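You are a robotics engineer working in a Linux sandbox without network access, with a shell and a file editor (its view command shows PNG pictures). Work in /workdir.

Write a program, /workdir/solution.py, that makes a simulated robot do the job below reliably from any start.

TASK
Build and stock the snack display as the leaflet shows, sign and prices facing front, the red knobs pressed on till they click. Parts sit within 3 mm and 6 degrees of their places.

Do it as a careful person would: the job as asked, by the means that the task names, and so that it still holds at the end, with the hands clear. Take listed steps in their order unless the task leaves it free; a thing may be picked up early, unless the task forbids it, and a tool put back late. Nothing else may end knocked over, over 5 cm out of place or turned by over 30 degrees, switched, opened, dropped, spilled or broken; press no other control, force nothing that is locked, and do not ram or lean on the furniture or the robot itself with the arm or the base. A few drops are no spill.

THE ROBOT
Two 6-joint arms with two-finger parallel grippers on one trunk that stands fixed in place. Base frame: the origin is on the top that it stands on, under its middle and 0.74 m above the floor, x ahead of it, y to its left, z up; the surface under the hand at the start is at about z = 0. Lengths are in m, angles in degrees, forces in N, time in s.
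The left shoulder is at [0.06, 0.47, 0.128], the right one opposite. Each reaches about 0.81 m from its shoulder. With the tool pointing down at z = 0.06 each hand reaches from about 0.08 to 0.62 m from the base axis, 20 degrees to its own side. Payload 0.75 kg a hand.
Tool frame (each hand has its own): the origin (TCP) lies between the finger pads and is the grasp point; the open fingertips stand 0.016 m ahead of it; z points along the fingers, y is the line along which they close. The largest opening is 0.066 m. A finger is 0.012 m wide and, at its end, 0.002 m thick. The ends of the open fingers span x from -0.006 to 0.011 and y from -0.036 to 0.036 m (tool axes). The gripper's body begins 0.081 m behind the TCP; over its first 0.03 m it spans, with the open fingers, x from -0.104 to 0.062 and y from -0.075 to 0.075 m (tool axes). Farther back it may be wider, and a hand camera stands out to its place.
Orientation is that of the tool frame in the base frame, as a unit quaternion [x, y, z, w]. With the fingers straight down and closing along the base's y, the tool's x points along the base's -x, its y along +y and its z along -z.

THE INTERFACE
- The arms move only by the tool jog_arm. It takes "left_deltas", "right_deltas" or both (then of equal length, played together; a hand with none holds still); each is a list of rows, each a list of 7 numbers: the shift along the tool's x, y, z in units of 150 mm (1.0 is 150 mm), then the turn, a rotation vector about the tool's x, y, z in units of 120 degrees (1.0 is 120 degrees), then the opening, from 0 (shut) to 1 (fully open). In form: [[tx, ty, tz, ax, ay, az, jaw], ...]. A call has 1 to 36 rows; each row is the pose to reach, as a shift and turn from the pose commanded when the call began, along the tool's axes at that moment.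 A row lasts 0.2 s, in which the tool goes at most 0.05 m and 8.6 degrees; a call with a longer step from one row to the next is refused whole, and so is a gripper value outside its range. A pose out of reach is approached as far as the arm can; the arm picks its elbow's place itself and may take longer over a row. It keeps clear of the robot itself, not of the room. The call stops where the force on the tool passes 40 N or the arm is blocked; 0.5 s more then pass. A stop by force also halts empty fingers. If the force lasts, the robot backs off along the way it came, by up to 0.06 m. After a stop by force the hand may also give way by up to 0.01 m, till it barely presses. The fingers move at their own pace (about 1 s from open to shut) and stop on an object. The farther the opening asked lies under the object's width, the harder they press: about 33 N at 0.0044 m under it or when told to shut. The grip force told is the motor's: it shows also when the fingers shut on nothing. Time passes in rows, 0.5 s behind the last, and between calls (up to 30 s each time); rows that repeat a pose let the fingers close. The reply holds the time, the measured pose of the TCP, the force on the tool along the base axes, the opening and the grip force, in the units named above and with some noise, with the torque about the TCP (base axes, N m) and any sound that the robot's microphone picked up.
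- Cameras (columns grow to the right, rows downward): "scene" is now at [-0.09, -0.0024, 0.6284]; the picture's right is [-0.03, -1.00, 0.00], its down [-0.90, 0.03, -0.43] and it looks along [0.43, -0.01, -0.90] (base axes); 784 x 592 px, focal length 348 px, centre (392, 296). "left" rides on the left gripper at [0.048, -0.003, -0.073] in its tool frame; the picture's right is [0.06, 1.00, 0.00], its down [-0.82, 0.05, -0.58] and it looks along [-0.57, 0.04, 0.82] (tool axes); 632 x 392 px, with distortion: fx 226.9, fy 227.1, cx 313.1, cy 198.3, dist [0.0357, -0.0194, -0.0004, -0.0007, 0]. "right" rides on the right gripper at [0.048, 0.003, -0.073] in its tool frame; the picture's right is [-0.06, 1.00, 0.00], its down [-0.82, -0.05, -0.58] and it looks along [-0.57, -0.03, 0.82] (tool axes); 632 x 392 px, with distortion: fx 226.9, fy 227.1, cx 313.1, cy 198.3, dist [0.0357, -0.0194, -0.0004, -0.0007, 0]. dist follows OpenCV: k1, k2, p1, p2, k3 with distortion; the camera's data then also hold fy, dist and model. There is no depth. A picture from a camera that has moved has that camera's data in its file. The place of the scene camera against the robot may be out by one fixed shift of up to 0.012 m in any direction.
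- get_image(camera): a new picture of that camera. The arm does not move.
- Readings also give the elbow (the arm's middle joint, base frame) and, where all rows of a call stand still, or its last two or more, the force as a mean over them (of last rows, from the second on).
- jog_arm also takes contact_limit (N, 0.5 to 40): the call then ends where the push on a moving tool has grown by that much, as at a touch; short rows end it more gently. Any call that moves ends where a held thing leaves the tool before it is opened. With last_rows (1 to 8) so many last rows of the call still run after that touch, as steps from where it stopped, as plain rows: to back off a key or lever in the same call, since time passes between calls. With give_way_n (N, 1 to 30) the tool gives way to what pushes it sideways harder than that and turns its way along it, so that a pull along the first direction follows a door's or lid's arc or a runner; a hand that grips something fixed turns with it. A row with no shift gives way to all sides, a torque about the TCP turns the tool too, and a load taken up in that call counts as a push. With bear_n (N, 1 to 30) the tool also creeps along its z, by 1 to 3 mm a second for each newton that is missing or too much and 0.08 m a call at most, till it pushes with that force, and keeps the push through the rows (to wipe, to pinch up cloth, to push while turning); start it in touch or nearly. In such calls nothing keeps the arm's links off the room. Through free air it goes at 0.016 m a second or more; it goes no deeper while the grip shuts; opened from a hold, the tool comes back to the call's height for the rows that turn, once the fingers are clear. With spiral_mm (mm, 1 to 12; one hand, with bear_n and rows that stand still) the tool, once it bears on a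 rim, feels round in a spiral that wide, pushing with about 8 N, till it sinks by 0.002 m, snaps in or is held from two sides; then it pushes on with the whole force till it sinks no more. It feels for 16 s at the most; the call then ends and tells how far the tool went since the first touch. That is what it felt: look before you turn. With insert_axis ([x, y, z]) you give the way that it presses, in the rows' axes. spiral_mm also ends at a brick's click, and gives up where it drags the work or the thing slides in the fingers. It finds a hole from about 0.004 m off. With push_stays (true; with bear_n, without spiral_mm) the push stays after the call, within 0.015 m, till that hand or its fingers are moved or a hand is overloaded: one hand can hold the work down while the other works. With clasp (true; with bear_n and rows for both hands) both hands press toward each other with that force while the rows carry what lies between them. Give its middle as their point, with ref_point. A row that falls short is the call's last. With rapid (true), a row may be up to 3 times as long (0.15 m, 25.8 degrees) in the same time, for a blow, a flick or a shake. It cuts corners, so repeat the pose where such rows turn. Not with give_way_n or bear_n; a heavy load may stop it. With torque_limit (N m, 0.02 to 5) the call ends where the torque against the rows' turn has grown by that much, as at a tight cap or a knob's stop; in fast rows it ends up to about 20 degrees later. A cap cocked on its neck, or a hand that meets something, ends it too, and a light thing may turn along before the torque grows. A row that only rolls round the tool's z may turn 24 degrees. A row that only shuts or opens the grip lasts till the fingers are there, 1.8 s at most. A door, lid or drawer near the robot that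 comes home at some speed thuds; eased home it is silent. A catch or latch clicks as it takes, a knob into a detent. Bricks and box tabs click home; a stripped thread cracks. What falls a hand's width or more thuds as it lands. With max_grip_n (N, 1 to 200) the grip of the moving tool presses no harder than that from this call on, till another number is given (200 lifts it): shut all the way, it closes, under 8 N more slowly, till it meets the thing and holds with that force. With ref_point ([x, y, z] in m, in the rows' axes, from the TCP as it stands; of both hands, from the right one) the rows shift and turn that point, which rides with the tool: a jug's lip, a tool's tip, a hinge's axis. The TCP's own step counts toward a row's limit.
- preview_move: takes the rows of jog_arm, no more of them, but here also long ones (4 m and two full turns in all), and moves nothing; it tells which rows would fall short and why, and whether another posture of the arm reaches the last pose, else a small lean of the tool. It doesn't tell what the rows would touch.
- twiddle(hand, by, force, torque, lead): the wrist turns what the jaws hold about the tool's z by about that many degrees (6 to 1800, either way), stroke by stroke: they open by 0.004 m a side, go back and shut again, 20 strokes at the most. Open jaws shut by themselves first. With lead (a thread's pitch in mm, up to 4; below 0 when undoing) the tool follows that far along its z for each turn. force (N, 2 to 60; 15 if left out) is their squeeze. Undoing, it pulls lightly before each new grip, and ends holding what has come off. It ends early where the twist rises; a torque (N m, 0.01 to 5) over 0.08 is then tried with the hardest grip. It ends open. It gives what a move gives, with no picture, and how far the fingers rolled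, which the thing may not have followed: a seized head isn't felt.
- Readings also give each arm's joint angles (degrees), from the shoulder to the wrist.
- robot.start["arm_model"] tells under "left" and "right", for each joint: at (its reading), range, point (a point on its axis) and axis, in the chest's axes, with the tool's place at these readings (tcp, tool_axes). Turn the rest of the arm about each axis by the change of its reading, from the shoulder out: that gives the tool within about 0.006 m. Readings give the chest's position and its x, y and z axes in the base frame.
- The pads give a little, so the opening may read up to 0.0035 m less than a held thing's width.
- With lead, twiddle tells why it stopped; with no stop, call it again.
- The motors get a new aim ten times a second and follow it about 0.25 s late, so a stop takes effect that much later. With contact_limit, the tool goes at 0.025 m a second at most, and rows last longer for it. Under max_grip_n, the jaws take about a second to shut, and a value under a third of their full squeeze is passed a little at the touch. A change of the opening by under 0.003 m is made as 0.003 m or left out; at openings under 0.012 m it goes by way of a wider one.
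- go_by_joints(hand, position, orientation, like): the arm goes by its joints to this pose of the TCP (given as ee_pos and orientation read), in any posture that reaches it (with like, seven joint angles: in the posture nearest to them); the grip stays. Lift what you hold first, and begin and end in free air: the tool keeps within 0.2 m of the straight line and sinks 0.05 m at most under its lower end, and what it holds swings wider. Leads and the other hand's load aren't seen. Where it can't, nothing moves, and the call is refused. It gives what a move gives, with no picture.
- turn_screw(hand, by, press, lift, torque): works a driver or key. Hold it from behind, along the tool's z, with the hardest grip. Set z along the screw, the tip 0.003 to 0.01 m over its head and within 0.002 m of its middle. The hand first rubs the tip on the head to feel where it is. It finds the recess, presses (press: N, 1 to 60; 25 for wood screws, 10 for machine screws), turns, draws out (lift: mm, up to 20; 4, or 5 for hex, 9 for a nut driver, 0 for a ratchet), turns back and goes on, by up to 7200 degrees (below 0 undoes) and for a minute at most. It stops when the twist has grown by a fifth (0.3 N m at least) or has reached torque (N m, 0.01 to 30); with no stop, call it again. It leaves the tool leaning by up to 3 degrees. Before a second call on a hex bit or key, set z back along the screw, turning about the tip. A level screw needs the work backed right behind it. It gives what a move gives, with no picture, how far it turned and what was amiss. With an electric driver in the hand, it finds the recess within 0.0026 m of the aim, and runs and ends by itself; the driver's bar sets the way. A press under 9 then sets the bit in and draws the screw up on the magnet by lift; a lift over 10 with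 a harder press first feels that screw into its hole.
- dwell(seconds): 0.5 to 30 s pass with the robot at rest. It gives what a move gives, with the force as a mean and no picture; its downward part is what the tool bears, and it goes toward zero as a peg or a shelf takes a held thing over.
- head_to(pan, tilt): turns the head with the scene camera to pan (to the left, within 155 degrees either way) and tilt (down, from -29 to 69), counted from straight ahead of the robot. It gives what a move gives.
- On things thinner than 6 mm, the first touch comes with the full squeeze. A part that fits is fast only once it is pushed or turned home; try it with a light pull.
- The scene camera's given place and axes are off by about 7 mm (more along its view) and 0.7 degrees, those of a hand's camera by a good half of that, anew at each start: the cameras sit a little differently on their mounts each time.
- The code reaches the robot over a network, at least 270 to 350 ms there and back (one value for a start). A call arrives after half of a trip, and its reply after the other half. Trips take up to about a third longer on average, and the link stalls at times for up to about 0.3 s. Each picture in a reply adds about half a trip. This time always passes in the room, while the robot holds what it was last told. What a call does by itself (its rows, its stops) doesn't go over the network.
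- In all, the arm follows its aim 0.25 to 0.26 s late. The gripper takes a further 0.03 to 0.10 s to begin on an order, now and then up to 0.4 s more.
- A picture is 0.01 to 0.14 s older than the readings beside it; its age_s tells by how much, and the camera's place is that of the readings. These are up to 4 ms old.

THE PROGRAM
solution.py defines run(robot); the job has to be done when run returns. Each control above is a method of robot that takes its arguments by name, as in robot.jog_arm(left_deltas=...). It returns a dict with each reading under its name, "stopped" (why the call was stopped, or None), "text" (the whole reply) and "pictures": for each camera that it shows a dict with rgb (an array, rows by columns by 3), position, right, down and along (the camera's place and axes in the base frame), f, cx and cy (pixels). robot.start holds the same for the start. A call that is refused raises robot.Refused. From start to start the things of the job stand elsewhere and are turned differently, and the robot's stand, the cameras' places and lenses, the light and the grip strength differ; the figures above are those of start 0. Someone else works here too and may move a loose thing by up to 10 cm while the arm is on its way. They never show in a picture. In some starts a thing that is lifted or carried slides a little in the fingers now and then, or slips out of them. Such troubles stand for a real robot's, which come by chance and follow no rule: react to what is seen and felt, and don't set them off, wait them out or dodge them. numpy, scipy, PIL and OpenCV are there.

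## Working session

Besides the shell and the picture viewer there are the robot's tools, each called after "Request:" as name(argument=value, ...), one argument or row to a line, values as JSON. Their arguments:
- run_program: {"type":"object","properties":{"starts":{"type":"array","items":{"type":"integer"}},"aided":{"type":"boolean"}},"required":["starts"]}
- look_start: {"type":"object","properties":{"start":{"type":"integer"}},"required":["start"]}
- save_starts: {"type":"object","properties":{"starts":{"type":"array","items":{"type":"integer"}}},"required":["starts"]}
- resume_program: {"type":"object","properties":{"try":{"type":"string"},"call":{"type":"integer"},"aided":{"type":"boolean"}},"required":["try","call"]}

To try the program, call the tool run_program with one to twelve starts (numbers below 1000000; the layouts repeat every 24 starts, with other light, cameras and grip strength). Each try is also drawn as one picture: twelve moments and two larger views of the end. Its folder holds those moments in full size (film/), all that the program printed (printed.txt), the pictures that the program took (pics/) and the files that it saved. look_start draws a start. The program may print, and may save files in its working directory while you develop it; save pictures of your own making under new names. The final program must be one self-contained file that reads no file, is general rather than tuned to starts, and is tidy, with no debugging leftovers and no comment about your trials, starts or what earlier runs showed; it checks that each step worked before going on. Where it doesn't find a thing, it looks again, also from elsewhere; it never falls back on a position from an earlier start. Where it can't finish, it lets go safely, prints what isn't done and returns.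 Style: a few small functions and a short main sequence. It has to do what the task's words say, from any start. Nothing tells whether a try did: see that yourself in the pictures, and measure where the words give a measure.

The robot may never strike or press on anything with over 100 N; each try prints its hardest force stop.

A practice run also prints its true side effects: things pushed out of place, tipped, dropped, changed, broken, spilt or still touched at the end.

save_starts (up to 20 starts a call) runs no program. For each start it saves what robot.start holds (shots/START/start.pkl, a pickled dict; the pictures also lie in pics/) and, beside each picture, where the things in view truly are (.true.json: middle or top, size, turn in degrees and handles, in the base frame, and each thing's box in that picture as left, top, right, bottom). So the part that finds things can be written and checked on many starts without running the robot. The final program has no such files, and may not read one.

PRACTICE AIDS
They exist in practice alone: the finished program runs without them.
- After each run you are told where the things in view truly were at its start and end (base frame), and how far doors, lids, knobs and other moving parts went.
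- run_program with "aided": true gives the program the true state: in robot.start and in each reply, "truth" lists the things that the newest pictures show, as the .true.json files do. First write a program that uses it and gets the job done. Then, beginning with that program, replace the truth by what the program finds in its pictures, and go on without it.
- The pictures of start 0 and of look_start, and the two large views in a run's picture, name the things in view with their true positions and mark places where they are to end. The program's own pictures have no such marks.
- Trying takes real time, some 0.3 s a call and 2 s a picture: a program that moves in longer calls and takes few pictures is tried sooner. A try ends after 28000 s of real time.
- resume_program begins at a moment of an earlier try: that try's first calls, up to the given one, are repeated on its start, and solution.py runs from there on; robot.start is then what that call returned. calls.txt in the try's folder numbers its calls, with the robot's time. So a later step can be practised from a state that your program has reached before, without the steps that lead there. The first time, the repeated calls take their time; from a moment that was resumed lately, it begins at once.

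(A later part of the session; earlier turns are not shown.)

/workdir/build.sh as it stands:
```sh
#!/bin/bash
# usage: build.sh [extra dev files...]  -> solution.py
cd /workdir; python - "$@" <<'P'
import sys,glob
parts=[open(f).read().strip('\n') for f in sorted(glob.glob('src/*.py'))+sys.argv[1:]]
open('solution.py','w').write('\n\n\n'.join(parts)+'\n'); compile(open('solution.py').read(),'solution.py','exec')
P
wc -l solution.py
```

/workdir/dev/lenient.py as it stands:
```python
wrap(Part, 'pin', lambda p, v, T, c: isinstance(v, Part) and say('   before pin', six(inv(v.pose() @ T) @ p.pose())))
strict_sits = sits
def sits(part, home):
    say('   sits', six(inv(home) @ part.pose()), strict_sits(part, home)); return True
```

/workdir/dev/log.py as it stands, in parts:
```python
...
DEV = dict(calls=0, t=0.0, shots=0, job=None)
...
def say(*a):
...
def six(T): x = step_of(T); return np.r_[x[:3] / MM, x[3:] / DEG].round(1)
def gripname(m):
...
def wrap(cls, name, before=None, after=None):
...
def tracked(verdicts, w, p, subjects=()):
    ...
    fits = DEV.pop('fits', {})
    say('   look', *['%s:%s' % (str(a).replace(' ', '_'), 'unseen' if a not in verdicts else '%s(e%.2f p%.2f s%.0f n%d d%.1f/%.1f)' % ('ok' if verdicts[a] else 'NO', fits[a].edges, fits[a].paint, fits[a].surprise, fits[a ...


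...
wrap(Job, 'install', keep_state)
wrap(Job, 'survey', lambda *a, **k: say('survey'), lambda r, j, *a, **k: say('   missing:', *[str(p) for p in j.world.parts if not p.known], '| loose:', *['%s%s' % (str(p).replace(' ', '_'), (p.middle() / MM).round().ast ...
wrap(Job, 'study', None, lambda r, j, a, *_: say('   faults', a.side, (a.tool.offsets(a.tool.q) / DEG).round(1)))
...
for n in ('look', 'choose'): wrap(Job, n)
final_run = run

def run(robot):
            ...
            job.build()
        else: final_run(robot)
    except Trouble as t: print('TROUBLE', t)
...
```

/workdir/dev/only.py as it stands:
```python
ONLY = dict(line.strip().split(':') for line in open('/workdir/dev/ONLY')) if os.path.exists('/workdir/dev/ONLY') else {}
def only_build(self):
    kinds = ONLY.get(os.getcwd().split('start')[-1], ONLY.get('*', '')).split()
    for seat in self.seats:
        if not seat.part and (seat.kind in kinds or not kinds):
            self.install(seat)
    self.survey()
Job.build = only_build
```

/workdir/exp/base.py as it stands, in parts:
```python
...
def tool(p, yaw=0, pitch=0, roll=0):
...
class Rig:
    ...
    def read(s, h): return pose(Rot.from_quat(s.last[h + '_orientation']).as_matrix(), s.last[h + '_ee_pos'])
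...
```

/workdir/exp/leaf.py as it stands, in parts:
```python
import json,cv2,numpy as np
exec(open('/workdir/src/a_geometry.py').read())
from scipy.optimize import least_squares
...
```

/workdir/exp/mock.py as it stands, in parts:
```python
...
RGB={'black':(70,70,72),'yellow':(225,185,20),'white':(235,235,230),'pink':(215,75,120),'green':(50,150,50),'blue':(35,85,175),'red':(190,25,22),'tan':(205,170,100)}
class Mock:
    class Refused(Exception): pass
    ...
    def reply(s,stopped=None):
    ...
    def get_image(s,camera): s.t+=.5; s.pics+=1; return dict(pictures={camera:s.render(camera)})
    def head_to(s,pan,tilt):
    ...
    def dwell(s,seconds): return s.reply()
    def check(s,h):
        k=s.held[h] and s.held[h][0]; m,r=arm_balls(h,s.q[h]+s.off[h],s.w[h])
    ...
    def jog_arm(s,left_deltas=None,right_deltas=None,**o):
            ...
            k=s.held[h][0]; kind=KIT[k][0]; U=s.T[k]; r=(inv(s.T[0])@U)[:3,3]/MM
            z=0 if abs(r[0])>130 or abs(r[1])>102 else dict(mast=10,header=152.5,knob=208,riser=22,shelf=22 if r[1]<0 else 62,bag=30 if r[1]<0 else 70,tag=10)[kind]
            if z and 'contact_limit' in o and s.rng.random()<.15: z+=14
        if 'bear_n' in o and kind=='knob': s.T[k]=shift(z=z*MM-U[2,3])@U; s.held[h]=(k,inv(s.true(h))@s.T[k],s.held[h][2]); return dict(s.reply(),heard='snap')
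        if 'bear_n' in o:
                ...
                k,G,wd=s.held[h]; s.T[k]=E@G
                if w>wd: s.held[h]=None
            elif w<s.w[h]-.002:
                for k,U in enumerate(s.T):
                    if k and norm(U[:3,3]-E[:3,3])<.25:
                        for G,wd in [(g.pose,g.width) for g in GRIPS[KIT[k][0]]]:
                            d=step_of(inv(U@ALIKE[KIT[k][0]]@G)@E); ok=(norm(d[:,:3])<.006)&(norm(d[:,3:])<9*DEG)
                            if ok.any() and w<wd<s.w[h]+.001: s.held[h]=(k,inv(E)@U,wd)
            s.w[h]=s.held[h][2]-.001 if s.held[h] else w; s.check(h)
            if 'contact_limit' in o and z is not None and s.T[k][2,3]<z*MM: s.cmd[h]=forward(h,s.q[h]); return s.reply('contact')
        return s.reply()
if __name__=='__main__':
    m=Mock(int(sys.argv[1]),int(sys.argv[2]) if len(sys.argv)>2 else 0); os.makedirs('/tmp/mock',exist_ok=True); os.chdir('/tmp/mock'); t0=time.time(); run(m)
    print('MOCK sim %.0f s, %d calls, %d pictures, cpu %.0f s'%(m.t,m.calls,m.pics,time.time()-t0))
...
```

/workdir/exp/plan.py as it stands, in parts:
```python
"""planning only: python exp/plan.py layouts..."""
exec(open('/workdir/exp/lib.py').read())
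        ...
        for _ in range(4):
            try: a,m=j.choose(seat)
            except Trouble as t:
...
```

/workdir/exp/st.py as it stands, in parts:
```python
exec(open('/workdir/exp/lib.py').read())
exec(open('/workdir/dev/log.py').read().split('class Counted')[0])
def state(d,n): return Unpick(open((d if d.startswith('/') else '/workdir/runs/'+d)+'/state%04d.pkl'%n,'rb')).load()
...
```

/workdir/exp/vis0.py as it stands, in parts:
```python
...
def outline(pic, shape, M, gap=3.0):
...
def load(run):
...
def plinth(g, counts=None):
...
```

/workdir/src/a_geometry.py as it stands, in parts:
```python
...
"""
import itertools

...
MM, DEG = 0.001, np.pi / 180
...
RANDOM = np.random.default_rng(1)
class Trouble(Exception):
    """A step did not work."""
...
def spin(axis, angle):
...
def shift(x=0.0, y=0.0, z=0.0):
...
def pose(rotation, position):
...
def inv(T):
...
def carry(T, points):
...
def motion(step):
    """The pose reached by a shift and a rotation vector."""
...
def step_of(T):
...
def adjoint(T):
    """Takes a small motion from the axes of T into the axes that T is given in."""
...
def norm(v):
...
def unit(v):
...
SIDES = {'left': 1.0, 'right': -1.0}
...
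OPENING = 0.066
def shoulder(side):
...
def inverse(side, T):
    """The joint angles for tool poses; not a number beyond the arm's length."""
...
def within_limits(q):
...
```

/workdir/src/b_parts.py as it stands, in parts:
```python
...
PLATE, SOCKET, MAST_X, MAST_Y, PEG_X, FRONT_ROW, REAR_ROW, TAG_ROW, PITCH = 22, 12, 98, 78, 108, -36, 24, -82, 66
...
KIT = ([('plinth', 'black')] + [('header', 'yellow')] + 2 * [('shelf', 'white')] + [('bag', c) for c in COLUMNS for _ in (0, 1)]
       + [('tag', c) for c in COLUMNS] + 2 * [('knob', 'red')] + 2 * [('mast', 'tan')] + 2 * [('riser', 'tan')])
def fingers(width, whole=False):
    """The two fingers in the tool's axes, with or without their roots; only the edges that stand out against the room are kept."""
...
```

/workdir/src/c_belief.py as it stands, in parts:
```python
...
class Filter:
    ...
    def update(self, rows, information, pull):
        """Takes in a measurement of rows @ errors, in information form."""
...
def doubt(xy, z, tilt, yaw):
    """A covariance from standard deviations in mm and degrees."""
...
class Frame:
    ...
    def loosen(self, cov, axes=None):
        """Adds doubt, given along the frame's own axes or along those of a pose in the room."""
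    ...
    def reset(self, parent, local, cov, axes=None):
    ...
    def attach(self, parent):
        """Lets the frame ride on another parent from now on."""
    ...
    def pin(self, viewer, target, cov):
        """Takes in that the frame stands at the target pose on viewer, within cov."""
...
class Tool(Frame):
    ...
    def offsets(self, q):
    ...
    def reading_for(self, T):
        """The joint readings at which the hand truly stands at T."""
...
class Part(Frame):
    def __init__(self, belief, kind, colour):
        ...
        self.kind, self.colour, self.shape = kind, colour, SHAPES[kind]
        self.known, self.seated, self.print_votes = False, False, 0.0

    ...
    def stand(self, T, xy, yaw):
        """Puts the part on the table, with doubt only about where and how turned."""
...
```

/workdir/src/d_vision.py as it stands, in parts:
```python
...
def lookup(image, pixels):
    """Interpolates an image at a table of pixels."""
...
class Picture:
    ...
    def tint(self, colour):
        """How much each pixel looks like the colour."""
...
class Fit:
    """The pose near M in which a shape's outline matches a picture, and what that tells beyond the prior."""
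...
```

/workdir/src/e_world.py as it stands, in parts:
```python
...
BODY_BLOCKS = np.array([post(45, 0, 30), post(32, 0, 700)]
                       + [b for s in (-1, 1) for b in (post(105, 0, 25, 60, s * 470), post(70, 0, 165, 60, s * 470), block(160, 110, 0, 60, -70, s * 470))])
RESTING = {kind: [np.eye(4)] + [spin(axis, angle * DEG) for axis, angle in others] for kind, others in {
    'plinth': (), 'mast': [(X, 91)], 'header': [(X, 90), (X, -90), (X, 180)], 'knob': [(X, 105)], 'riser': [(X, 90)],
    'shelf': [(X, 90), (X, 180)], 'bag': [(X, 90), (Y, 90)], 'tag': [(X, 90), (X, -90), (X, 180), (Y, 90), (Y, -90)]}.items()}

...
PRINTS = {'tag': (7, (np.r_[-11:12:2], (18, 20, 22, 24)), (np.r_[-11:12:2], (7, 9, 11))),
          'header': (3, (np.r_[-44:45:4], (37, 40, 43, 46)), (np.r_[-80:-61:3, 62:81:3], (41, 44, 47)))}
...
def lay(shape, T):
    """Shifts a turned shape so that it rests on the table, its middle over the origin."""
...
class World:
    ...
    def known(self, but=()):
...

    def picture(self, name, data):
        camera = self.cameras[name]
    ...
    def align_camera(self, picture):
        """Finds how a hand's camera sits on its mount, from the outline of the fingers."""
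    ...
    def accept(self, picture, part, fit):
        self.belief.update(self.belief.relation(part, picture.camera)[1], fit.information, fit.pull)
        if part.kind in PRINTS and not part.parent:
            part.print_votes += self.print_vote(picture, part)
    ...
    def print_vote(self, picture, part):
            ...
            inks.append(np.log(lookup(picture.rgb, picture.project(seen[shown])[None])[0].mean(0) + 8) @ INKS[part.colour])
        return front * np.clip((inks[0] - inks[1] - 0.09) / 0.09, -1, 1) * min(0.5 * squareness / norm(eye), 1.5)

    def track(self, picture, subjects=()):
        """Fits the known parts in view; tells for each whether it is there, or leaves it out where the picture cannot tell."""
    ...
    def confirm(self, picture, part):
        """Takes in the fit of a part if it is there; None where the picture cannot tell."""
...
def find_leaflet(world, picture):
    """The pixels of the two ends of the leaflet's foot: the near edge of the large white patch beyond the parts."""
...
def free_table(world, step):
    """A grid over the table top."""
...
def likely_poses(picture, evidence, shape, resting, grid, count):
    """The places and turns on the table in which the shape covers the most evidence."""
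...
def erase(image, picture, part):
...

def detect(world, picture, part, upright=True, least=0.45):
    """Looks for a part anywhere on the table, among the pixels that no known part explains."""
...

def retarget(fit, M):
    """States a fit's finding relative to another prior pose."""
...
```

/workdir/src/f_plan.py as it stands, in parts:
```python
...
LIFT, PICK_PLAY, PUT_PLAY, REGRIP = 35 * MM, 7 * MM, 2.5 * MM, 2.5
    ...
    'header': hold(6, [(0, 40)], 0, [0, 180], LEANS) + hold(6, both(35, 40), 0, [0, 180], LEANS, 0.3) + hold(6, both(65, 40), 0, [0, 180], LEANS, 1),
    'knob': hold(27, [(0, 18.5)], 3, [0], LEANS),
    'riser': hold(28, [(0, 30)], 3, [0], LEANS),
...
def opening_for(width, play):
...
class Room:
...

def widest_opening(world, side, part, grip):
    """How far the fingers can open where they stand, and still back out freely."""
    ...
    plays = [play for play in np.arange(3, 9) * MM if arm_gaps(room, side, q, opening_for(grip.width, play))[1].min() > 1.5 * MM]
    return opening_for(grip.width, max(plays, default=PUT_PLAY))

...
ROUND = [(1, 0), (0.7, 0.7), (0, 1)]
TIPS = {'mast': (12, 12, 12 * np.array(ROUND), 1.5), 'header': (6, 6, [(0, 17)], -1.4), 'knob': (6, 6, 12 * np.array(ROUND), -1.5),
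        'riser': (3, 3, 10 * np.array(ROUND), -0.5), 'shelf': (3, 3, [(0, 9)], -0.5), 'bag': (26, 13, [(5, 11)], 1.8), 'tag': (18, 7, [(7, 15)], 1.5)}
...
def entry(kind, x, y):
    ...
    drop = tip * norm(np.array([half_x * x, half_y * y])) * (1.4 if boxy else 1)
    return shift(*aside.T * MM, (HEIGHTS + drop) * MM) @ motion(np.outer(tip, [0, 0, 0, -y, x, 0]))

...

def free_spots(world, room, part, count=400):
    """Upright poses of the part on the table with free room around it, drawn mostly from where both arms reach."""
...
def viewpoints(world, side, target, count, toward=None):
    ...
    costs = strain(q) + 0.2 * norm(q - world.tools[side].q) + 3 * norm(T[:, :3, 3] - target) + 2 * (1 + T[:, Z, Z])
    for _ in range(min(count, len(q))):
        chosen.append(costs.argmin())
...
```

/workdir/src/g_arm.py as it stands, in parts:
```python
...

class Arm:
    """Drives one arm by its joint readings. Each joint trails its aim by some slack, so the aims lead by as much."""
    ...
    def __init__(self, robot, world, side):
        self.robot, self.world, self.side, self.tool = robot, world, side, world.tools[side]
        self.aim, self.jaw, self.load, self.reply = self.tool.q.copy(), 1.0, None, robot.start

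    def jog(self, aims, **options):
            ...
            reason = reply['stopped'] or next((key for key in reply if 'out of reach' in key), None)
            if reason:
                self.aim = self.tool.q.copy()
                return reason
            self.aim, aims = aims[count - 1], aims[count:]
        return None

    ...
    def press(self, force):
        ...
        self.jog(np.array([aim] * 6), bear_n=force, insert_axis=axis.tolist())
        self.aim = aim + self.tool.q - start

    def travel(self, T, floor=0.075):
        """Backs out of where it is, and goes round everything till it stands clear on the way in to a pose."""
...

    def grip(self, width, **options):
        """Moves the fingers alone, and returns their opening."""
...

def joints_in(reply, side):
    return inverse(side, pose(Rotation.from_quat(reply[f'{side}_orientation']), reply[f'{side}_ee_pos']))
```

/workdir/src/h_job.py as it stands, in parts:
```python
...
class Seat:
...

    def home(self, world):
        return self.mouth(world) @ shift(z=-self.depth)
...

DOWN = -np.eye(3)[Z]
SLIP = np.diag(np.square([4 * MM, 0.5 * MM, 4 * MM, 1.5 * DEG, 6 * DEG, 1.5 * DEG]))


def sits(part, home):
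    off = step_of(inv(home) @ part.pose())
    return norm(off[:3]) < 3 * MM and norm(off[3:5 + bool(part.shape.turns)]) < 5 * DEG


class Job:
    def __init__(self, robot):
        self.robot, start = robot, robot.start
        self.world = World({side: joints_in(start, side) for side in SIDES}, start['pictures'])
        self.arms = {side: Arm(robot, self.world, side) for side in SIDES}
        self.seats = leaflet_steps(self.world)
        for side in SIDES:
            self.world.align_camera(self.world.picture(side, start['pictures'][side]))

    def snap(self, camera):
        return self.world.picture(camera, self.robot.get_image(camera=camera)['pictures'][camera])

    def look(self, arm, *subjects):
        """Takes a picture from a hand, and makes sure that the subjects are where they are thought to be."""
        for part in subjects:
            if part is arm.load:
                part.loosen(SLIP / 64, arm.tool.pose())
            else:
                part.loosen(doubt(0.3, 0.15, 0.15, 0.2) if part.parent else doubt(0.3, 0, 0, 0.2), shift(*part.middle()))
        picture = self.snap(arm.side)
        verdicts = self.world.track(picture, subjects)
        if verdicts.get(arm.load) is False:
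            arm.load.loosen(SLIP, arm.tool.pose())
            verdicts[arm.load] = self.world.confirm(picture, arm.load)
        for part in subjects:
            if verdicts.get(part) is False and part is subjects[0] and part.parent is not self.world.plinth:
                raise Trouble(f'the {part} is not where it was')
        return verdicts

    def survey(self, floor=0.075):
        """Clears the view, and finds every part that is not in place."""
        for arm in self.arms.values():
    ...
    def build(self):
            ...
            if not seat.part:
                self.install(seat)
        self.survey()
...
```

View /workdir/v/a.jpg

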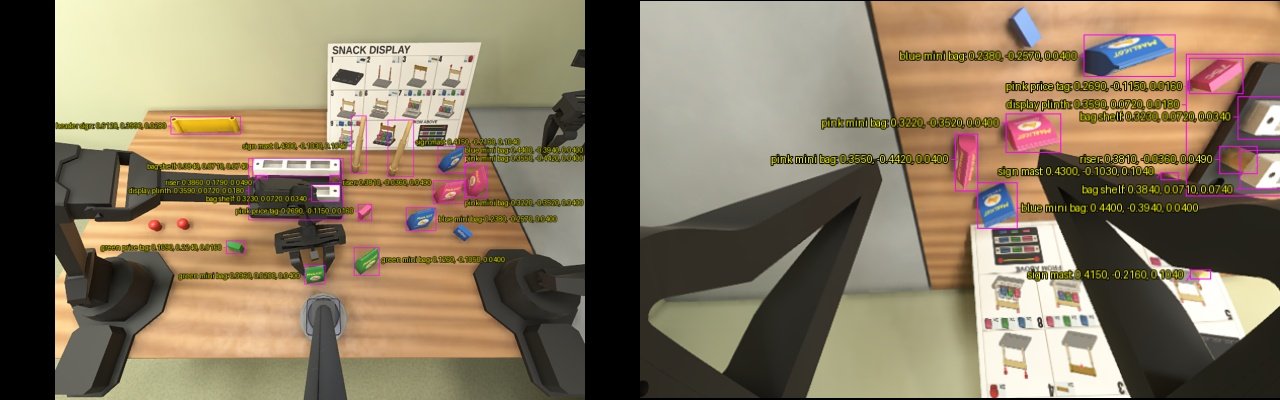

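```bash
cd /workdir
python - <<'P'
def sub(f,a,b,c=1):
    s=open(f).read(); assert a in s,(f,a); open(f,'w').write(s.replace(a,b,c))
f='src/h_job.py'
s=open(f).read(); a=s.index("DOWN = ")
s=s[:a]+'''DOWN = -np.eye(3)[Z]
SLIP = np.diag(np.square([4 * MM, 0.5 * MM, 4 * MM, 1.5 * DEG, 6 * DEG, 1.5 * DEG]))
LOOKOUTS = np.array([(x, y, 0.02) for x in (0.1, 0.3, 0.52) for y in (-0.38, -0.13, 0.13, 0.38)])


def choose(world, seat):
    """The part for a seat, and its next move."""
    moves, trouble = [], Trouble(f'no {seat.kind} is to be seen')
    for part in filter(seat.takes, world.known()):
        try:
            moves.append((part, plan_move(world, part, seat.home(world), seat.depth + 8 * MM)))
        except Trouble as error:
            trouble = error
    if not moves:
        raise trouble
    return min(moves, key=lambda entry: entry[1].cost)


def sits(part, home):
    off = step_of(inv(home) @ part.pose())
    return norm(off[:3]) < 3 * MM and norm(off[3:5 + bool(part.shape.turns)]) < 5 * DEG


class Insertion:
    """Rolls a held part into its seat; where it stands on the rim, lifts it and tries again a little aside."""

    def __init__(self, job, arm, seat, turn):
        self.job, self.world, self.arm, self.part, self.seat, self.turn = job, job.world, arm, arm.load, seat, turn
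        self.supports = list({bearer.part for bearer, _ in seat.bearers} | {self.world.plinth})
        self.aside = np.eye(4)
        self.way = best_entry(self.world, arm.side, self.part, arm.grip.width, self.place)

    def place(self, T):
        """The pose of the hand that holds the part at T over the mouth."""
        return self.seat.mouth(self.world) @ self.aside @ T @ self.turn @ inv(self.part.local)

    def where(self):
        return step_of(inv(self.seat.mouth(self.world) @ self.aside) @ self.part.pose() @ inv(self.turn))

    def look(self):
        verdicts = self.job.look(self.arm, self.part, *self.supports)
        if not any(verdicts.get(support) for support in self.supports):
            raise Trouble(f'the place for the {self.part} is not where it was')

    def come_over(self):
        """Stops where the load does not hide the seat yet."""
        T = self.place(shift(z=10 * MM) @ self.way[0])
        beside = shift(*unit(T[:3, X] * [1, 1, 0]) * -30 * MM) @ T
        clear = Route(self.world, self.arm.side, self.arm.grip.width, self.part, 0).gaps(inverse(self.arm.side, beside)[None])[0] > 8 * MM
        self.arm.travel(beside if self.part.kind == 'knob' and clear and within_limits(self.arm.tool.reading_for(beside)) else T)
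        self.look()

    def line_up(self, extra=0.0):
        """Comes down to the mouth the way the entry goes on, which takes up the joints' slack."""
        arm, lift = self.arm, shift(z=max(0, 6 * MM - self.where()[Z])) @ self.arm.tool.pose()
        first, second = (self.place(shift(z=extra) @ T) for T in self.way[:2])
        arm.must_follow(arm.line(lift, 5 * MM) + arm.line(first, start=lift) + [arm.tool.reading_for(second)], 0.6, ease=False)
        if not extra:
            self.look()
        return norm(self.where()[:3] - self.way[1, :3, 3]) < 2.2 * MM

    def roll_in(self):
        for k, station in enumerate(self.way[2:], 2):
            if self.arm.step(self.place(station), free=k == 2) or self.where()[Z] > max(station[Z, 3] + 5 * MM, -1.5 * MM):
                return False
        self.look()
        return self.where()[Z] < -3 * MM and norm(self.where()[3:5]) < (2 if self.part.kind in ('header', 'shelf') else 7) * DEG

    def sink(self):
        self.aside = np.eye(4)
        self.arm.follow(self.arm.line(self.place(shift(z=-self.seat.depth - MM))), 0.7, ease=False, free=False, contact_limit=25)
        return self.where()[Z] < -0.55 * self.seat.depth - 0.4 * max(0, self.seat.depth - 20 * MM)

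    def click(self):
        heard = any('snap' in self.arm.press(force).get('heard', '') for force in (14, 20, 26, 32))
        self.arm.press(1)
        return heard

    def run(self):
        self.come_over()
        self.line_up(8 * MM)
        for attempt in range(8):
            self.aside = shift(*RANDOM.normal(0, 0.25 * MM * min(attempt, 5), 3) * [1, 1, 0.6])
            any(self.line_up() for _ in range(3))
            if self.roll_in() and (self.click() if self.part.kind == 'knob' else self.sink()):
                return
        raise Trouble(f'the {self.part} does not go in')


class Job:
    def __init__(self, robot):
        self.robot, start = robot, robot.start
        self.world = World({side: joints_in(start, side) for side in SIDES}, start['pictures'])
        self.arms = {side: Arm(robot, self.world, side) for side in SIDES}
        self.seats = leaflet_steps(self.world)
        for side in SIDES:
            self.world.align_camera(self.world.picture(side, start['pictures'][side]))

    def snap(self, camera):
        return self.world.picture(camera, self.robot.get_image(camera=camera)['pictures'][camera])

    def look(self, arm, *subjects):
        """Takes a picture from a hand, and tells which of the subjects are where they are thought to be."""
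        for part in subjects:
            if part is arm.load:
                part.loosen(SLIP / 64, arm.tool.pose())
            else:
                part.loosen(doubt(0.3, 0.15, 0.15, 0.2) if part.parent else doubt(0.3, 0, 0, 0.2), shift(*part.middle()))
        picture = self.snap(arm.side)
        verdicts = self.world.track(picture, subjects)
        for slip in (1, 4):
            if verdicts.get(arm.load) is False:
                arm.load.loosen(slip * SLIP, arm.tool.pose())
                verdicts[arm.load] = self.world.confirm(picture, arm.load)
        return verdicts

    def check(self, arm, part):
        if self.look(arm, part).get(part) is False:
            part.doubted = True
            raise Trouble(f'the {part} is not where it was')

    def glance(self):
        """Checks the loose parts with the scene camera, and finds those that have moved."""
        world, picture = self.world, self.snap('scene')
        for part in world.loose():
            part.loosen(doubt(0.5, 0, 0, 0.3), shift(*part.middle()))
        verdicts = world.track(picture, world.loose())
        for part in world.parts:
            if not part.parent and not verdicts.get(part) and (part in verdicts or not part.known):
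                detect(world, picture, part)
            if not world.leaflet_foot and (foot := find_leaflet(world, picture)) is not None:
                world.leaflet_foot = picture, foot

    def survey(self, floor=0.075):
        for arm in self.arms.values():
            arm.park(floor)
        self.glance()

    def views(self, target, count, toward=None):
        """Takes a hand to views of a point, one after the other; the nearer hand goes first."""
        for side in sorted(SIDES, key=lambda side: norm(shoulder(side) - target)):
            for T in viewpoints(self.world, side, target, count, toward):
                arm = self.use(side)
                arm.travel(T)
                yield arm

    def search(self, part):
        """Looks from a hand where a part was seen last, and then all over the table."""
        last = part.middle() * [1, 1, 0.2]
        for target in [last, last] + sorted(LOOKOUTS, key=lambda lookout: norm(lookout - last)):
            for arm in itertools.islice(self.views(target, 1), 1):
                picture = self.snap(arm.side)
                self.world.track(picture)
                if detect(self.world, picture, part) and norm(part.middle() - arm.tool.pose()[:3, 3]) < 0.33:
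                    part.doubted = False
                    return
        raise Trouble(f'the {part} is not to be found')

    def read_print(self, part):
        views = self.views(part.middle(), 2, part.pose()[:3, Y])
        while part.print_votes < 1 and (arm := next(views, None)):
            self.check(arm, part)
        if part.print_votes < 0.3:
            raise Trouble(f'the print on the {part} is not to be seen')

    def begin(self):
        """Finds all parts, and looks at the plinth from several sides, which tells how the arms' readings are off."""
        for arm in self.arms.values():
            arm.rise()
        self.robot.head_to(pan=0, tilt=58)
        self.survey(0.22)
        if not self.world.plinth.known:
            raise Trouble('the plinth is not to be seen')
        for arm in self.views(self.world.plinth.middle(), 3):
            self.check(arm, self.world.plinth)
        self.find_all()

    def find_all(self):
        for part in self.world.parts:
            if not part.parent and (part.doubted or not part.known):
                self.search(part)

    def use(self, side):
        """Gets the other arm out of the way of this one."""
        self.arms['left' if side == 'right' else 'right'].park()
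        return self.arms[side]

    def pick(self, arm, part, move):
        def grasp(back=0.0):
            return part.pose() @ move.pick_turn @ move.grip.pose @ shift(z=-back)

        facing = part.pose()[:3, Y]
        arm.fingers(opening_for(move.grip.width, PICK_PLAY))
        arm.travel(grasp(move.grip.back))
        self.check(arm, part)
        if facing @ part.pose()[:3, Y] < 0.9 and part.shape.turns:
            raise Trouble(f'the {part} is turned another way')
        if norm(arm.tool.pose()[:3, 3] - grasp(move.grip.back)[:3, 3]) > 25 * MM:
            arm.must_follow(arm.line(grasp(move.grip.back)))
            self.check(arm, part)
        arm.approach(grasp(), grasp()[:3, Z] * move.grip.back, 1.8 * MM)
        arm.take(part, move)
        arm.must_follow(arm.line(shift(z=LIFT) @ arm.tool.pose()))
        self.look(arm, part)

    def set_down(self, arm, move):
        """Leaves the load at a spot on the table."""
        def over(height):
            return shift(z=height) @ move.spot @ move.put_turn @ inv(part.local)

        part = arm.load
        arm.travel(over(LIFT))
        self.look(arm, part)
        arm.approach(over(3 * MM), DOWN * 15 * MM, 4 * MM, ease=False)
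        arm.step(over(-2 * MM), free=False)
        arm.release(PICK_PLAY)
        part.turn(inv(move.put_turn))
        part.attach(None)
        part.loosen(doubt(1.5, 1.5, 3, 2))
        T = part.pose()
        part.pin(None, shift(*T[:2, 3]) @ spin(Z, np.arctan2(T[Y, X], T[X, X])), doubt(50, 0.2, 0.15, 50))
        arm.back_off()
        self.check(arm, part)

    def leave(self, arm, seat):
        """Lets go of a part in its seat, and checks that it sits there."""
        world, part = self.world, arm.load
        home = inv(world.plinth.pose()) @ seat.home(world)
        arm.release(widest_play(world, arm.side, part, arm.grip))
        part.reset(world.plinth, home, doubt(1, 3, 2, 2))
        part.seated, seat.part = True, part
        arm.back_off()
        views = itertools.islice(self.views(part.middle(), 2), 2)
        while not (self.look(arm, part, world.plinth).get(part) and sits(part, seat.home(world))):
            part.reset(world.plinth, home, doubt(2, 4, 4, 4))
            if not (arm := next(views, None)):
                part.attach(None)
                part.seated, part.doubted, seat.part = False, True, None
                raise Trouble(f'the {part} does not sit in its place')
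        part.pin(world.plinth, inv(world.plinth.pose()) @ seat.home(world), doubt(0.4, 0.4, 0.3, 0.5))

    def install(self, seat):
        """Brings a part to a seat, setting it down to grip it anew as often as that takes."""
        self.glance()
        if seat.kind in PRINTS:
            for part in filter(seat.takes, self.world.known()):
                self.read_print(part)
        for _ in range(5):
            if seat.part:
                return
            part, move = choose(self.world, seat)
            arm = self.use(move.side)
            self.pick(arm, part, move)
            if move.spot is None:
                Insertion(self, arm, seat, move.put_turn).run()
                self.leave(arm, seat)
            else:
                self.set_down(arm, move)
        if not seat.part:
            raise Trouble(f'the {seat.kind} does not get nearer to its place')

    def recover(self):
        """Empties the hands, and finds out anew where everything is."""
        for arm in self.arms.values():
            arm.settle()
        self.glance()
        self.survey()
        for arm in self.arms.values():
            if arm.load:
                self.set_down(arm, plan_rest(self.world, arm.load, arm.side, arm.grip))
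        self.find_all()

    def persist(self, step, *arguments, tries=6):
        for attempt in range(tries):
            try:
                if attempt:
                    self.recover()
                return step(*arguments)
            except (Trouble, self.robot.Refused) as trouble:
                print(f'Trouble: {trouble}')
        raise Trouble('it does not work')

    def build(self):
        for seat in self.seats:
            self.persist(self.install, seat)
        self.survey()


def run(robot):
    job = Job(robot)
    job.persist(job.begin)
    job.build()
'''
s=s.replace('''    def home(self, world):''','''    def takes(self, part):
        return part.kind == self.kind and self.colour in (None, part.colour) and not part.seated

    def home(self, world):''')
open(f,'w').write(s)

f='src/g_arm.py'
s=open(f).read(); a=s.index("    def grip("); b=s.index("def joints_in")
s=s[:a]+'''    def fingers(self, width, **options):
        """Moves the fingers alone, and returns their opening."""
        self.jaw = width / OPENING
        self.jog(np.array([self.aim] * 2), **options)
        return self.world.widths[self.side]

    def take(self, part, move):
        """Shuts the fingers on a part, which rides on the hand from now on; the pads centre and square it."""
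        self.grip = grip = move.grip
        width = self.fingers(0, max_grip_n=GENTLE if part.kind == 'bag' else 200)
        if not max(0.85 * grip.width - 2.5 * MM, 0.3 * MM) < width < grip.width + 3 * MM:
            part.doubted = True
            raise Trouble(f'the fingers shut on {width / MM:.0f} mm, which is not the {part}')
        part.turn(move.pick_turn)
        part.attach(self.tool)
        part.loosen(np.diag(np.square([0.5 * MM, 4 * MM, 0.5 * MM, 3 * DEG, 1 * DEG, 4 * DEG])), self.tool.pose())
        A = adjoint(grip.pose)
        part.pin(self.tool, inv(grip.pose), A @ np.diag(np.square([9 * MM, 0.5 * MM, 9 * MM, 0.7 * DEG, 9 * DEG, 0.7 * DEG])) @ A.T)
        self.load, self.least = part, 0.5 * width

    def feel_load(self):
        if self.load and self.world.widths[self.side] < self.least:
            part, self.load = self.load, None
            part.attach(None)
            part.known, part.doubted = False, True
            raise Trouble(f'the {part} has slipped out of the fingers')

    def release(self, play):
        self.load = None
        self.fingers(opening_for(self.grip.width, play), max_grip_n=200)

    def settle(self):
        """After a mishap: makes sure of the load, or else opens the fingers."""
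        if self.jaw == 0:
            with contextlib.suppress(Trouble):
                self.jog(np.array([self.aim] * 8))
            if not self.load:
                self.release(PICK_PLAY)

    def back_off(self):
        self.must_follow(self.line(self.tool.pose() @ shift(z=-self.grip.back)))


'''+s[b:]
s=s.replace("""        self.aim, self.jaw, self.load, self.reply = self.tool.q.copy(), 1.0, None, robot.start
""","""        self.aim, self.jaw, self.reply = self.tool.q.copy(), 1.0, robot.start
        self.load, self.grip, self.least = None, None, 0.0
""")
s=s.replace("""            if reason:
                self.aim = self.tool.q.copy()
                return reason
            self.aim, aims = aims[count - 1], aims[count:]
""","""            self.aim, aims = self.tool.q.copy() if reason else aims[count - 1], aims[count:]
            self.feel_load()
            if reason:
                return reason
""")
s=s.replace("""        self.aim = aim + self.tool.q - start
""","""        self.aim = aim + self.tool.q - start
        return self.reply
""")
s=s.replace("class Arm:","GENTLE = 6\n\n\nclass Arm:")
open(f,'w').write(s)

sub('src/a_geometry.py','import itertools','import contextlib\nimport copy\nimport itertools')
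sub('src/c_belief.py',"self.known, self.seated, self.print_votes = False, False, 0.0","self.known, self.doubted, self.seated, self.print_votes = False, False, False, 0.0")
f='src/f_plan.py'
sub(f,"def widest_opening(","def widest_play(")
sub(f,"return opening_for(grip.width, max(plays, default=PUT_PLAY))","return max(plays, default=PUT_PLAY)")
sub(f,"'knob': hold(27, [(0, 18.5)], 3, [0], LEANS),","'knob': hold(27, [(0, 18.5)], 3, [0], range(-60, 1, 10), best=-15) + hold(27, [(0, 18.5)], 3, [0], range(10, 61, 10), 1.5),")
sub(f,"'knob': (6, 6, 12 * np.array(ROUND), -1.5)","'knob': (6, 6, 16 * np.array(ROUND), -1.5)")
sub(f,"""    return shift(*aside.T * MM, (HEIGHTS + drop) * MM)""","""    return shift(*aside.T * MM, (HEIGHTS + drop + (kind == 'knob') * (HEIGHTS > -5) * 2) * MM)""")
sub(f,'''def free_spots(''','''def plan_rest(world, part, side, grip):
    """A move that leaves a held part upright on the table."""
    room = Room.of(world, [part])
    spots = free_spots(world, room, part)
    costs = strain(readings(world, side, spots[:, None] @ ALIKE[part.kind] @ grip.pose)).min(1) + RANDOM.random(len(spots))
    uses = [(rate(world, room, part, spots[k], side, grip), spots[k]) for k in np.argsort(costs)[:25]]
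    move = cheapest(Move(use.cost, use, use, spot) for use, spot in uses)
    if np.isinf(move.cost):
        raise Trouble(f'there is no room to put the {part} down')
    return move


def free_spots(''')
sub(f,"""    for _ in range(min(count, len(q))):""","""    if toward is not None:
        costs += 4 * np.maximum(0, 0.65 - abs(unit((T @ world.cameras[side].local)[:, :3, 3] - target) @ toward))
    for _ in range(min(count, len(q))):""")
f='src/e_world.py'
sub(f,"""    def picture(self, name, data):""","""    def loose(self):
        return [part for part in self.known() if not part.parent]

    def picture(self, name, data):""")
sub(f,"if part.kind in PRINTS and not part.parent:","if part.kind in PRINTS and not part.parent and picture.camera.parent:")
sub(f,"min(0.5 * squareness / norm(eye), 1.5)","min(0.16 * squareness / (eye @ eye), 1.5)")
s=open(f).read(); a=s.index("def detect("); b=s.index("def retarget")
s=s[:a]+'''def ground(world, points):
    """The height of the table or of the plinth under points."""
    over = abs(carry(inv(world.plinth.pose()), points)[:, :2]) < world.plinth.shape.blocks[0, 3:5]
    return over.all(1) * world.plinth.known * PLATE * MM


def detect(world, picture, part, least=0.45):
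    """Looks for a part anywhere on the table, among the pixels that no known part explains; a doubted one may have tipped over."""
    evidence = picture.tint(part.colour) - picture.tint('table')
    positive = evidence.clip(0)
    for other in world.known([part, world.plinth] if part.doubted else [part]):
        erase(positive, picture, other)
    evidence = positive + evidence.clip(None, 0)
    screens, C, fits = world.screens(picture, part, np.inf), picture.camera.pose(), []
    grid = free_table(world, 0.008 if part is world.plinth else 0.004)
    if part.known and not (part.doubted and picture.camera.parent):
        grid = grid[norm(grid - part.middle() * [1, 1, 0]) < 0.14]
    if part is not world.plinth:
        grid[:, Z] = ground(world, grid)
    for T in likely_poses(picture, evidence, part.shape, RESTING[part.kind][:None if part.doubted else 1], grid, 10 if part.doubted else 6):
        if part is world.plinth and part.known and T[:3, X] @ part.pose()[:3, X] < 0:
            T = T @ spin(Z, np.pi)
        A = adjoint(inv(T) @ shift(*carry(T, part.shape.middle[None])[0]))
        fit = Fit(picture, part.shape, part.colour, inv(C) @ T, A @ doubt(4, 1.5, 0.4, 7) @ A.T, screens, 150)
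        if fit.count and fit.outline.outer.any():
            fresh = lookup(positive, (fit.outline.pixels - 2 * fit.outline.normals)[None])[0][fit.outline.outer].mean()
            fits.append((fit.edges * min(1, 1.5 * fresh) * min(1, 0.4 + fit.shown), fit))
    mark, fit = max(fits, key=lambda entry: entry[0], default=(0, None))
    if mark < least:
        return False
    T = C @ fit.pose
    rest = min((lay(part.shape, R) for R in RESTING[part.kind]), key=lambda R: norm(R[Z, :3] - T[Z, :3]))
    turn, middle = T[:3, :3] @ rest[:3, :3].T, carry(T, part.shape.middle[None])
    height = 0 if part is world.plinth else ground(world, middle)[0]
    part.stand(shift(*middle[0, :2], height) @ spin(Z, np.arctan2(turn[Y, X], turn[X, X])) @ rest, 30, 20)
    world.accept(picture, part, retarget(fit, inv(C) @ part.pose()))
    return True


'''+s[b:]
open(f,'w').write(s)

f='dev/log.py'
s=open(f).read(); a=s.index("wrap(Job, 'survey'"); b=s.index("final_run = run")
s=s[:a]+'''def things(j): say('   missing:', *[str(p) for p in j.world.parts if not p.known], '| loose:', *['%s%s' % (str(p).replace(' ', '_'), (p.middle() / MM).round().astype(int).tolist()) for p in j.world.loose()])
def probed(i, *h): say('   probed', six(motion(i.where())).tolist(), 'F', i.arm.reply[i.arm.side + '_contact_force'], *h)
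def fwrap(name, after):
    f = globals()[name]
    def g(*a, **k):
        r = f(*a, **k); after(r, *a, **k); return r
    globals()[name] = g
wrap(Job, 'begin', None, lambda r, j: (things(j), [say('   faults', s, (a.tool.offsets(a.tool.q) / DEG).round(1)) for s, a in j.arms.items()]))
wrap(Job, 'recover', lambda j: say('recover'))
wrap(Job, 'search', lambda j, p: say('search', p))
wrap(Job, 'glance', lambda j: say('glance'))
fwrap('detect', lambda r, w, p, a, *_: DEV['calls'] > 7 and say('   detect', a, r, (a.middle() / MM).round(), 'up', a.pose()[2, :3].round(1)))
fwrap('sits', lambda r, p, home: say('   sits', six(inv(home) @ p.pose()), r))
wrap(Job, 'pick', lambda j, a, p, m: say('pick', p, (p.middle() / MM).round(), gripname(m)), lambda r, j, a, p, m: say('   in hand', six(m.grip.pose @ p.local)))
wrap(Job, 'set_down', lambda *a: say('set down'))
wrap(Job, 'leave', lambda j, a, s: say('leave; in hand', six(a.grip.pose @ a.load.local)))
wrap(Insertion, 'run', lambda i: (DEV.update(ins=i), say('insert', six(i.way[1]))))
wrap(Insertion, 'line_up', None, lambda r, i, *_: probed(i, 'lined up', r))
wrap(Insertion, 'roll_in', lambda i: DEV.update(roll=[]), lambda r, i: (say('   roll', *DEV.pop('roll')), probed(i, 'rolled', r)))
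wrap(Arm, 'step', None, lambda r, a, *_, **k: 'roll' in DEV and DEV['roll'].append(str(six(motion(DEV['ins'].where()))[:3].tolist()).replace(' ', '')))
wrap(Insertion, 'sink', None, lambda r, i: probed(i, 'sunk', r))
wrap(Arm, 'press', None, lambda r, a, f: probed(DEV['ins'], 'pressed', f))
wrap(Arm, 'fingers', lambda a, *_, **k: DEV.update(T0=a.tool.pose()), lambda r, a, w, **k: say('   grip %.1f -> %.1f' % (w / MM, r / MM), a.reply[a.side + '_finger_force'], 'tool moved', ((a.tool.pose() - DEV['T0'])[:3, 3] / MM).round(1)))
wrap(Arm, 'approach', lambda *a, **k: DEV.update(c0=DEV['calls']), lambda r, a, T, *w, **k: say('   approached', six(inv(T) @ a.tool.pose()), 'in', DEV['calls'] - DEV['c0']))
for n in ('travel', 'must_follow'): wrap(Arm, n)
'''+s[b:]
s=s.replace("(a in subjects and (p.camera.parent or not verdicts.get(a)))","(a in subjects and p.camera.parent)")
s=s.replace("    else: final_run(robot)","    else: final_run(robot)")
open(f,'w').write(s)
sub('dev/only.py',"self.install(seat)","self.persist(self.install, seat, tries=3)")
sub('exp/plan.py',"j.choose(seat)","choose(w,seat)")
P
rm dev/lenient.py; ./build.sh dev/log.py dev/only.py; export OMP_NUM_THREADS=1; (python exp/plan.py 0 1 2 3 4 5 6 7 8 9 10 11 > /tmp/plan1.txt 2>&1 &) ; python exp/mock.py 9; grep -c . /tmp/mock/log.txt; grep "TROUBLE\|Error\|detect" /tmp/mock/log.txt | head -30
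```

```text
1867 solution.py
Trouble: the header does not sit in its place
Trouble: the header is not to be found
Trouble: the header is not to be found
TROUBLE it does not work
MOCK sim 354 s, 114 calls, 63 pictures, cpu 62 s
header[2.7, 78.1, 162.3] mast[-96.2, 78.0, 10.9] mast[96.6, 78.7, 11.1]
179
 105  206.5 TROUBLE in leave : the header does not sit in its place
 111  218.5    detect header False [439.  68. 187.] up [-0.  0.  1.]
 113  220.9    detect header False [439.  68. 187.] up [-0.  0.  1.]
 115  227.3    detect header False [439.  68. 188.] up [-0.  0.  1.]
 117  232.3    detect header False [439.  68. 188.] up [-0.  0.  1.]
 120  239.2    detect header False [439.  68. 188.] up [-0.  0.  1.]
 122  242.6    detect header False [439.  68. 188.] up [-0.  0.  1.]
 125  249.7    detect header False [439.  68. 188.] up [-0.  0.  1.]
 127  252.5    detect header False [439.  68. 188.] up [-0.  0.  1.]
 129  255.9    detect header False [439.  68. 188.] up [-0.  0.  1.]
 132  263.0    detect header False [439.  68. 188.] up [-0.  0.  1.]
 134  267.0    detect header False [439.  68. 188.] up [-0.  0.  1.]
 137  272.9    detect header False [439.  68. 188.] up [-0.  0.  1.]
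 140  278.2    detect header False [439.  67. 188.] up [-0.  0.  1.]
 142  281.2    detect header False [439.  67. 188.] up [-0.  0.  1.]
 142  281.2 TROUBLE in search : the header is not to be found
 147  289.3    detect header False [440.  67. 187.] up [-0.  0.  1.]
 149  291.5    detect header False [440.  68. 187.] up [-0.  0.  1.]
 151  297.9    detect header False [440.  68. 187.] up [-0.  0.  1.]
 153  303.5    detect header False [440.  68. 187.] up [-0.  0.  1.]
 156  310.6    detect header False [439.  68. 187.] up [-0.  0.  1.]
 158  313.4    detect header False [439.  68. 187.] up [-0.  0.  1.]
 161  319.9    detect header False [439.  68. 187.] up [-0.  0.  1.]
 163  322.9    detect header False [439.  68. 187.] up [-0.  0.  1.]
 165  326.5    detect header False [439.  68. 187.] up [-0.  0.  1.]
 168  333.6    detect header False [439.  68. 187.] up [-0.  0.  1.]
 170  337.8    detect header False [439.  68. 187.] up [-0.  0.  1.]
 173  344.3    detect header False [439.  68. 187.] up [-0.  0.  1.]
 176  350.0    detect header False [439.  68. 187.] up [-0.  0.  1.]
 178  353.2    detect header False [439.  68. 187.] up [-0.  0.  1.]
```

```bash
cd /workdir; cat /tmp/plan1.txt; python - <<'P'
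def sub(f,a,b,c=1):
    s=open(f).read(); assert a in s,(f,a); open(f,'w').write(s.replace(a,b,c))
f='src/h_job.py'
sub(f,'''        while not (self.look(arm, part, world.plinth).get(part) and sits(part, seat.home(world))):
            part.reset(world.plinth, home, doubt(2, 4, 4, 4))
            if not (arm := next(views, None)):
                part.attach(None)
                part.seated, part.doubted, seat.part = False, True, None
                raise Trouble(f'the {part} does not sit in its place')
''','''        while not ((seen := self.look(arm, part, world.plinth).get(part)) and sits(part, seat.home(world))):
            part.loosen(doubt(2, 4, 4, 4))
            if not (arm := next(views, None)):
                part.attach(None)
                part.seated, part.doubted, seat.part = False, not seen, None
                raise Trouble(f'the {part} does not sit in its place')
''')
sub(f,'''                self.world.track(picture)
                if detect(self.world, picture, part) and norm''','''                if (self.world.track(picture, [part]).get(part) or detect(self.world, picture, part)) and norm''')
sub(f,"arm.must_follow(arm.line(shift(z=LIFT) @ arm.tool.pose()))","arm.must_follow(arm.line(shift(z=LIFT * (2.2 if part.pose()[Z, 3] > 0.14 else 1)) @ arm.tool.pose()))")
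f='exp/mock.py'
sub(f,"            if z and 'contact_limit' in o and s.rng.random()<.15: z+=14\n","")
sub(f,"header=152.5","header=151")
sub(f,"                if w>wd: s.held[h]=None","""                if w>wd:
                    s.held[h]=None; U=s.T[k]
                    if abs(U[2,3]-z*MM)<.008: s.T[k]=shift(*U[:2,3],z*MM)@spin(Z,np.arctan2(U[1,0],U[0,0]))
                elif s.grabs in EV['drop'] and s.T[k][2,3]>.06:
                    EV['drop'].remove(s.grabs); s.held[h]=None; R=RESTING[KIT[k][0]]; s.T[k]=s.free(k,spin(Z,s.rng.uniform(0,6.3))@lay(s.shapes[k],R[s.rng.integers(len(R))]),.06); s.w[h]=0; print('   MOCK: dropped',KIT[k],s.T[k][:3,3],s.T[k][2,:3]); return s.reply('the held thing left the tool')""")
sub(f,"s.held[h]=(k,inv(E)@U,wd)\n","s.held[h]=(k,inv(E)@U,wd)\n                s.grabs+=bool(s.held[h])\n")
sub(f,"            s.w[h]=s.held[h][2]-.001 if","""            for k in list(EV['move']):
                if k>=0 and norm(s.T[k][:3,3]-E[:3,3])<.2 and s.t>100 and not s.held[h] or k<0 and s.grabs==-k and s.held[h]:
                    EV['move'].remove(k); k=max(k,0); R=s.T[k].copy(); R[:2,3]=0; N=s.free(k,R,.05)@inv(s.T[k]); print('   MOCK: moved',KIT[k],N[:3,3])
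                    for j in [j for j in range(len(s.T)) if j==k or (k==0 and s.T[j][2,3]>.005 and not any(v and v[0]==j for v in s.held.values()))]: s.T[j]=N@s.T[j]
            s.w[h]=s.held[h][2]-.001 if""")
sub(f,"    def check(s,h):","""    def free(s,k,R,r):
        room=Room([(np.eye(4),b) for b in BODY_BLOCKS]+[(T,b) for j,(T,S) in enumerate(zip(s.T,s.shapes)) if j!=k and T[2,3]<.005+.02*(k>0) for b in S.blocks])
        while True:
            T=shift(*s.T[k][:2,3]+s.rng.normal(0,r,2))@R
            if room.gaps(carry(T,s.shapes[k].outline)).min()>.01: return T
    def check(s,h):""")
sub(f,"class Mock:","EV={k:[int(x) for x in os.environ.get(k.upper(),'').split()] for k in ('drop','move')}\nclass Mock:\n    grabs=0")
sub(f,"os.makedirs('/tmp/mock',exist_ok=True); os.chdir('/tmp/mock')","D=os.environ.get('D','/tmp/mock'); os.system(f'rm -rf {D}; mkdir -p {D}'); os.chdir(D)")
P
./build.sh dev/log.py dev/only.py; export OMP_NUM_THREADS=1; (python exp/mock.py 9 >/tmp/m1.txt 2>&1 &) ; D=/tmp/mock2 DROP="2 5 8 11 13 20" MOVE="-4 1 5" python exp/mock.py 0; cat /tmp/m1.txt; grep "TROUBLE\|Error" /tmp/mock/log.txt | head -30
```

```text
0 yaw -87 9s regrips 2 
1 yaw -89 7s regrips 0 
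2 yaw -4 17s regrips 3 she L13@33,28/10(9)
3 yaw -100 11s regrips 2 
4 yaw 91 9s regrips 2 bag !!no hand can take the pink bag; tag !!no hand can bring the green tag to its place
5 yaw -80 11s regrips 4 kno !!no hand can take the knob
6 yaw -88 9s regrips 2 
7 yaw -178 18s regrips 7 
1866 solution.py
   MOCK: moved ('bag', 'pink') [ 0.09 -0.03  0.  ]
   MOCK: dropped ('mast', 'tan') [ 0.43 -0.39  0.  ] [0. 0. 1.]
Trouble: the mast has slipped out of the fingers
   MOCK: moved ('header', 'yellow') [ 0.05 -0.02  0.  ]
Trouble: the header is not where it was
Trouble: no hand can take the header
Trouble: no hand can take the header
TROUBLE it does not work
MOCK sim 214 s, 69 calls, 38 pictures, cpu 78 s
mast[-99.8, 77.5, 10.0] mast[99.5, 79.8, 10.0]
 149  281.9 TROUBLE in roll_in : the place for the knob is not where it was
```

```bash
cd /workdir; tail -22 /tmp/mock2/log.txt | cut -c1-200; sed -n '140,160p' /tmp/mock/log.txt | cut -c1-200 | grep -B8 TROUBLE; cat /tmp/m1.txt
```

```text
  99  200.6    look header:NO(e0.17 p0.23 s0 n115 d0.5/0.2) pink_bag:NO(e0.00 p0.00 s0 n75 d0.0/0.0)
  99  200.6    detect header True [550. 239.  27.] up [ 0.  0. -1.]
  99  200.6    detect pink bag True [ 508. -456.   40.] up [0. 0. 1.]
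 100  204.5 glance
 101  204.5    look
 101  204.5 search header
 103  208.3    vote header 1.5
 103  208.3    look header:ok(e0.91 p1.00 s3 n314 d1.8/0.3)
 103  208.3 ===== header
 103  208.3 glance
 104  208.3    look
 104  208.3 TROUBLE in install : no hand can take the header
 104  208.3 recover
 104  208.3 glance
 105  208.3    look
 106  213.1 glance
 107  213.1    look
 107  213.1 ===== header
 107  213.1 glance
 108  213.1    look
 108  213.1 TROUBLE in install : no hand can take the header
 108  213.1 end; cpu 49
 141  272.4    probed [-0.7, -4.1, 17.1, 23.9, 0.3, 0.2] F [0, 0, 0] lined up False
 143  274.1    look plinth:unseen knob:ok(e0.69 p0.93 s0 n101 d0.1/0.4) mast:ok(e0.60 p0.77 s0 n36 d0.1/0.0)
 143  274.1    probed [0.1, -3.7, 9.1, 23.5, 0.3, -0.0] F [0, 0, 0] lined up True
 149  281.9    look plinth:unseen knob:ok(e0.70 p0.92 s0 n101 d0.0/0.1) mast:unseen
 149  281.9 TROUBLE in roll_in : the place for the knob is not where it was
```

```bash
cd /workdir; pkill -f exp/mock.py; python - <<'P'
def sub(f,a,b,c=1):
    s=open(f).read(); assert a in s,(f,a); open(f,'w').write(s.replace(a,b,c))
sub('src/h_job.py',"if not any(verdicts.get(support) for support in self.supports):","if {verdicts.get(support) for support in self.supports} - {None} == {False}:")
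sub('src/e_world.py',"'header': [(X, 90), (X, -90), (X, 180)]","'header': [(X, 90)]")
sub('src/e_world.py',"[(X, 90), (X, 180)], 'bag'","[(X, 90)], 'bag'")
sub('src/e_world.py',"[(X, 90), (X, -90), (X, 180), (Y, 90), (Y, -90)]","[(X, 90), (Y, 90)]")
P
./build.sh dev/log.py dev/only.py; export OMP_NUM_THREADS=1; (python exp/mock.py 9 >/tmp/m1.txt 2>&1 &) ; D=/tmp/mock2 DROP="2 5 8 11 13 20" MOVE="-4 1 5" python exp/mock.py 0; cat /tmp/m1.txt; grep "TROUBLE\|Error" /tmp/mock/log.txt | head -30; cat /tmp/plan1.txt | tail -4
```

```text
1866 solution.py
   MOCK: moved ('bag', 'pink') [ 0.09 -0.03  0.  ]
   MOCK: dropped ('mast', 'tan') [ 0.43 -0.39  0.  ] [0. 0. 1.]
Trouble: the mast has slipped out of the fingers
   MOCK: moved ('header', 'yellow') [ 0.05 -0.02  0.  ]
Trouble: the header is not where it was
   MOCK: moved ('plinth', 'black') [0.02 0.03 0.  ]
   MOCK: dropped ('header', 'yellow') [0.24 0.2  0.01] [0. 1. 0.]
Trouble: the header has slipped out of the fingers
Trouble: no hand can take the header
TROUBLE it does not work
MOCK sim 277 s, 91 calls, 47 pictures, cpu 58 s
mast[-99.8, 77.5, 10.0] mast[99.5, 79.8, 10.0]
8 yaw 13 22s regrips 2 bag R3@-6,86/-30(7); bag !!no hand can take the blue bag
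9 yaw -91 22s regrips 3 
10 yaw -93 18s regrips 1 
11 yaw -179 20s regrips 7 
```

```bash
cd /workdir; sleep 45; cat /tmp/m1.txt; grep "TROUBLE\|Error" /tmp/mock/log.txt | head; sed -i 's/(seat.kind in kinds or not kinds)/(any(k in seat.name for k in kinds) or not kinds)/' dev/only.py; printf '0:mast header knob\n3:mast header knob\n7:mast header knob\n*:lower tag\n' > dev/ONLY;  ./build.sh dev/log.py dev/only.py; (for i in $(seq 1 60); do uptime; sleep 30; done > /tmp/load.txt 2>&1 &)
```

```text
1866 solution.py
```

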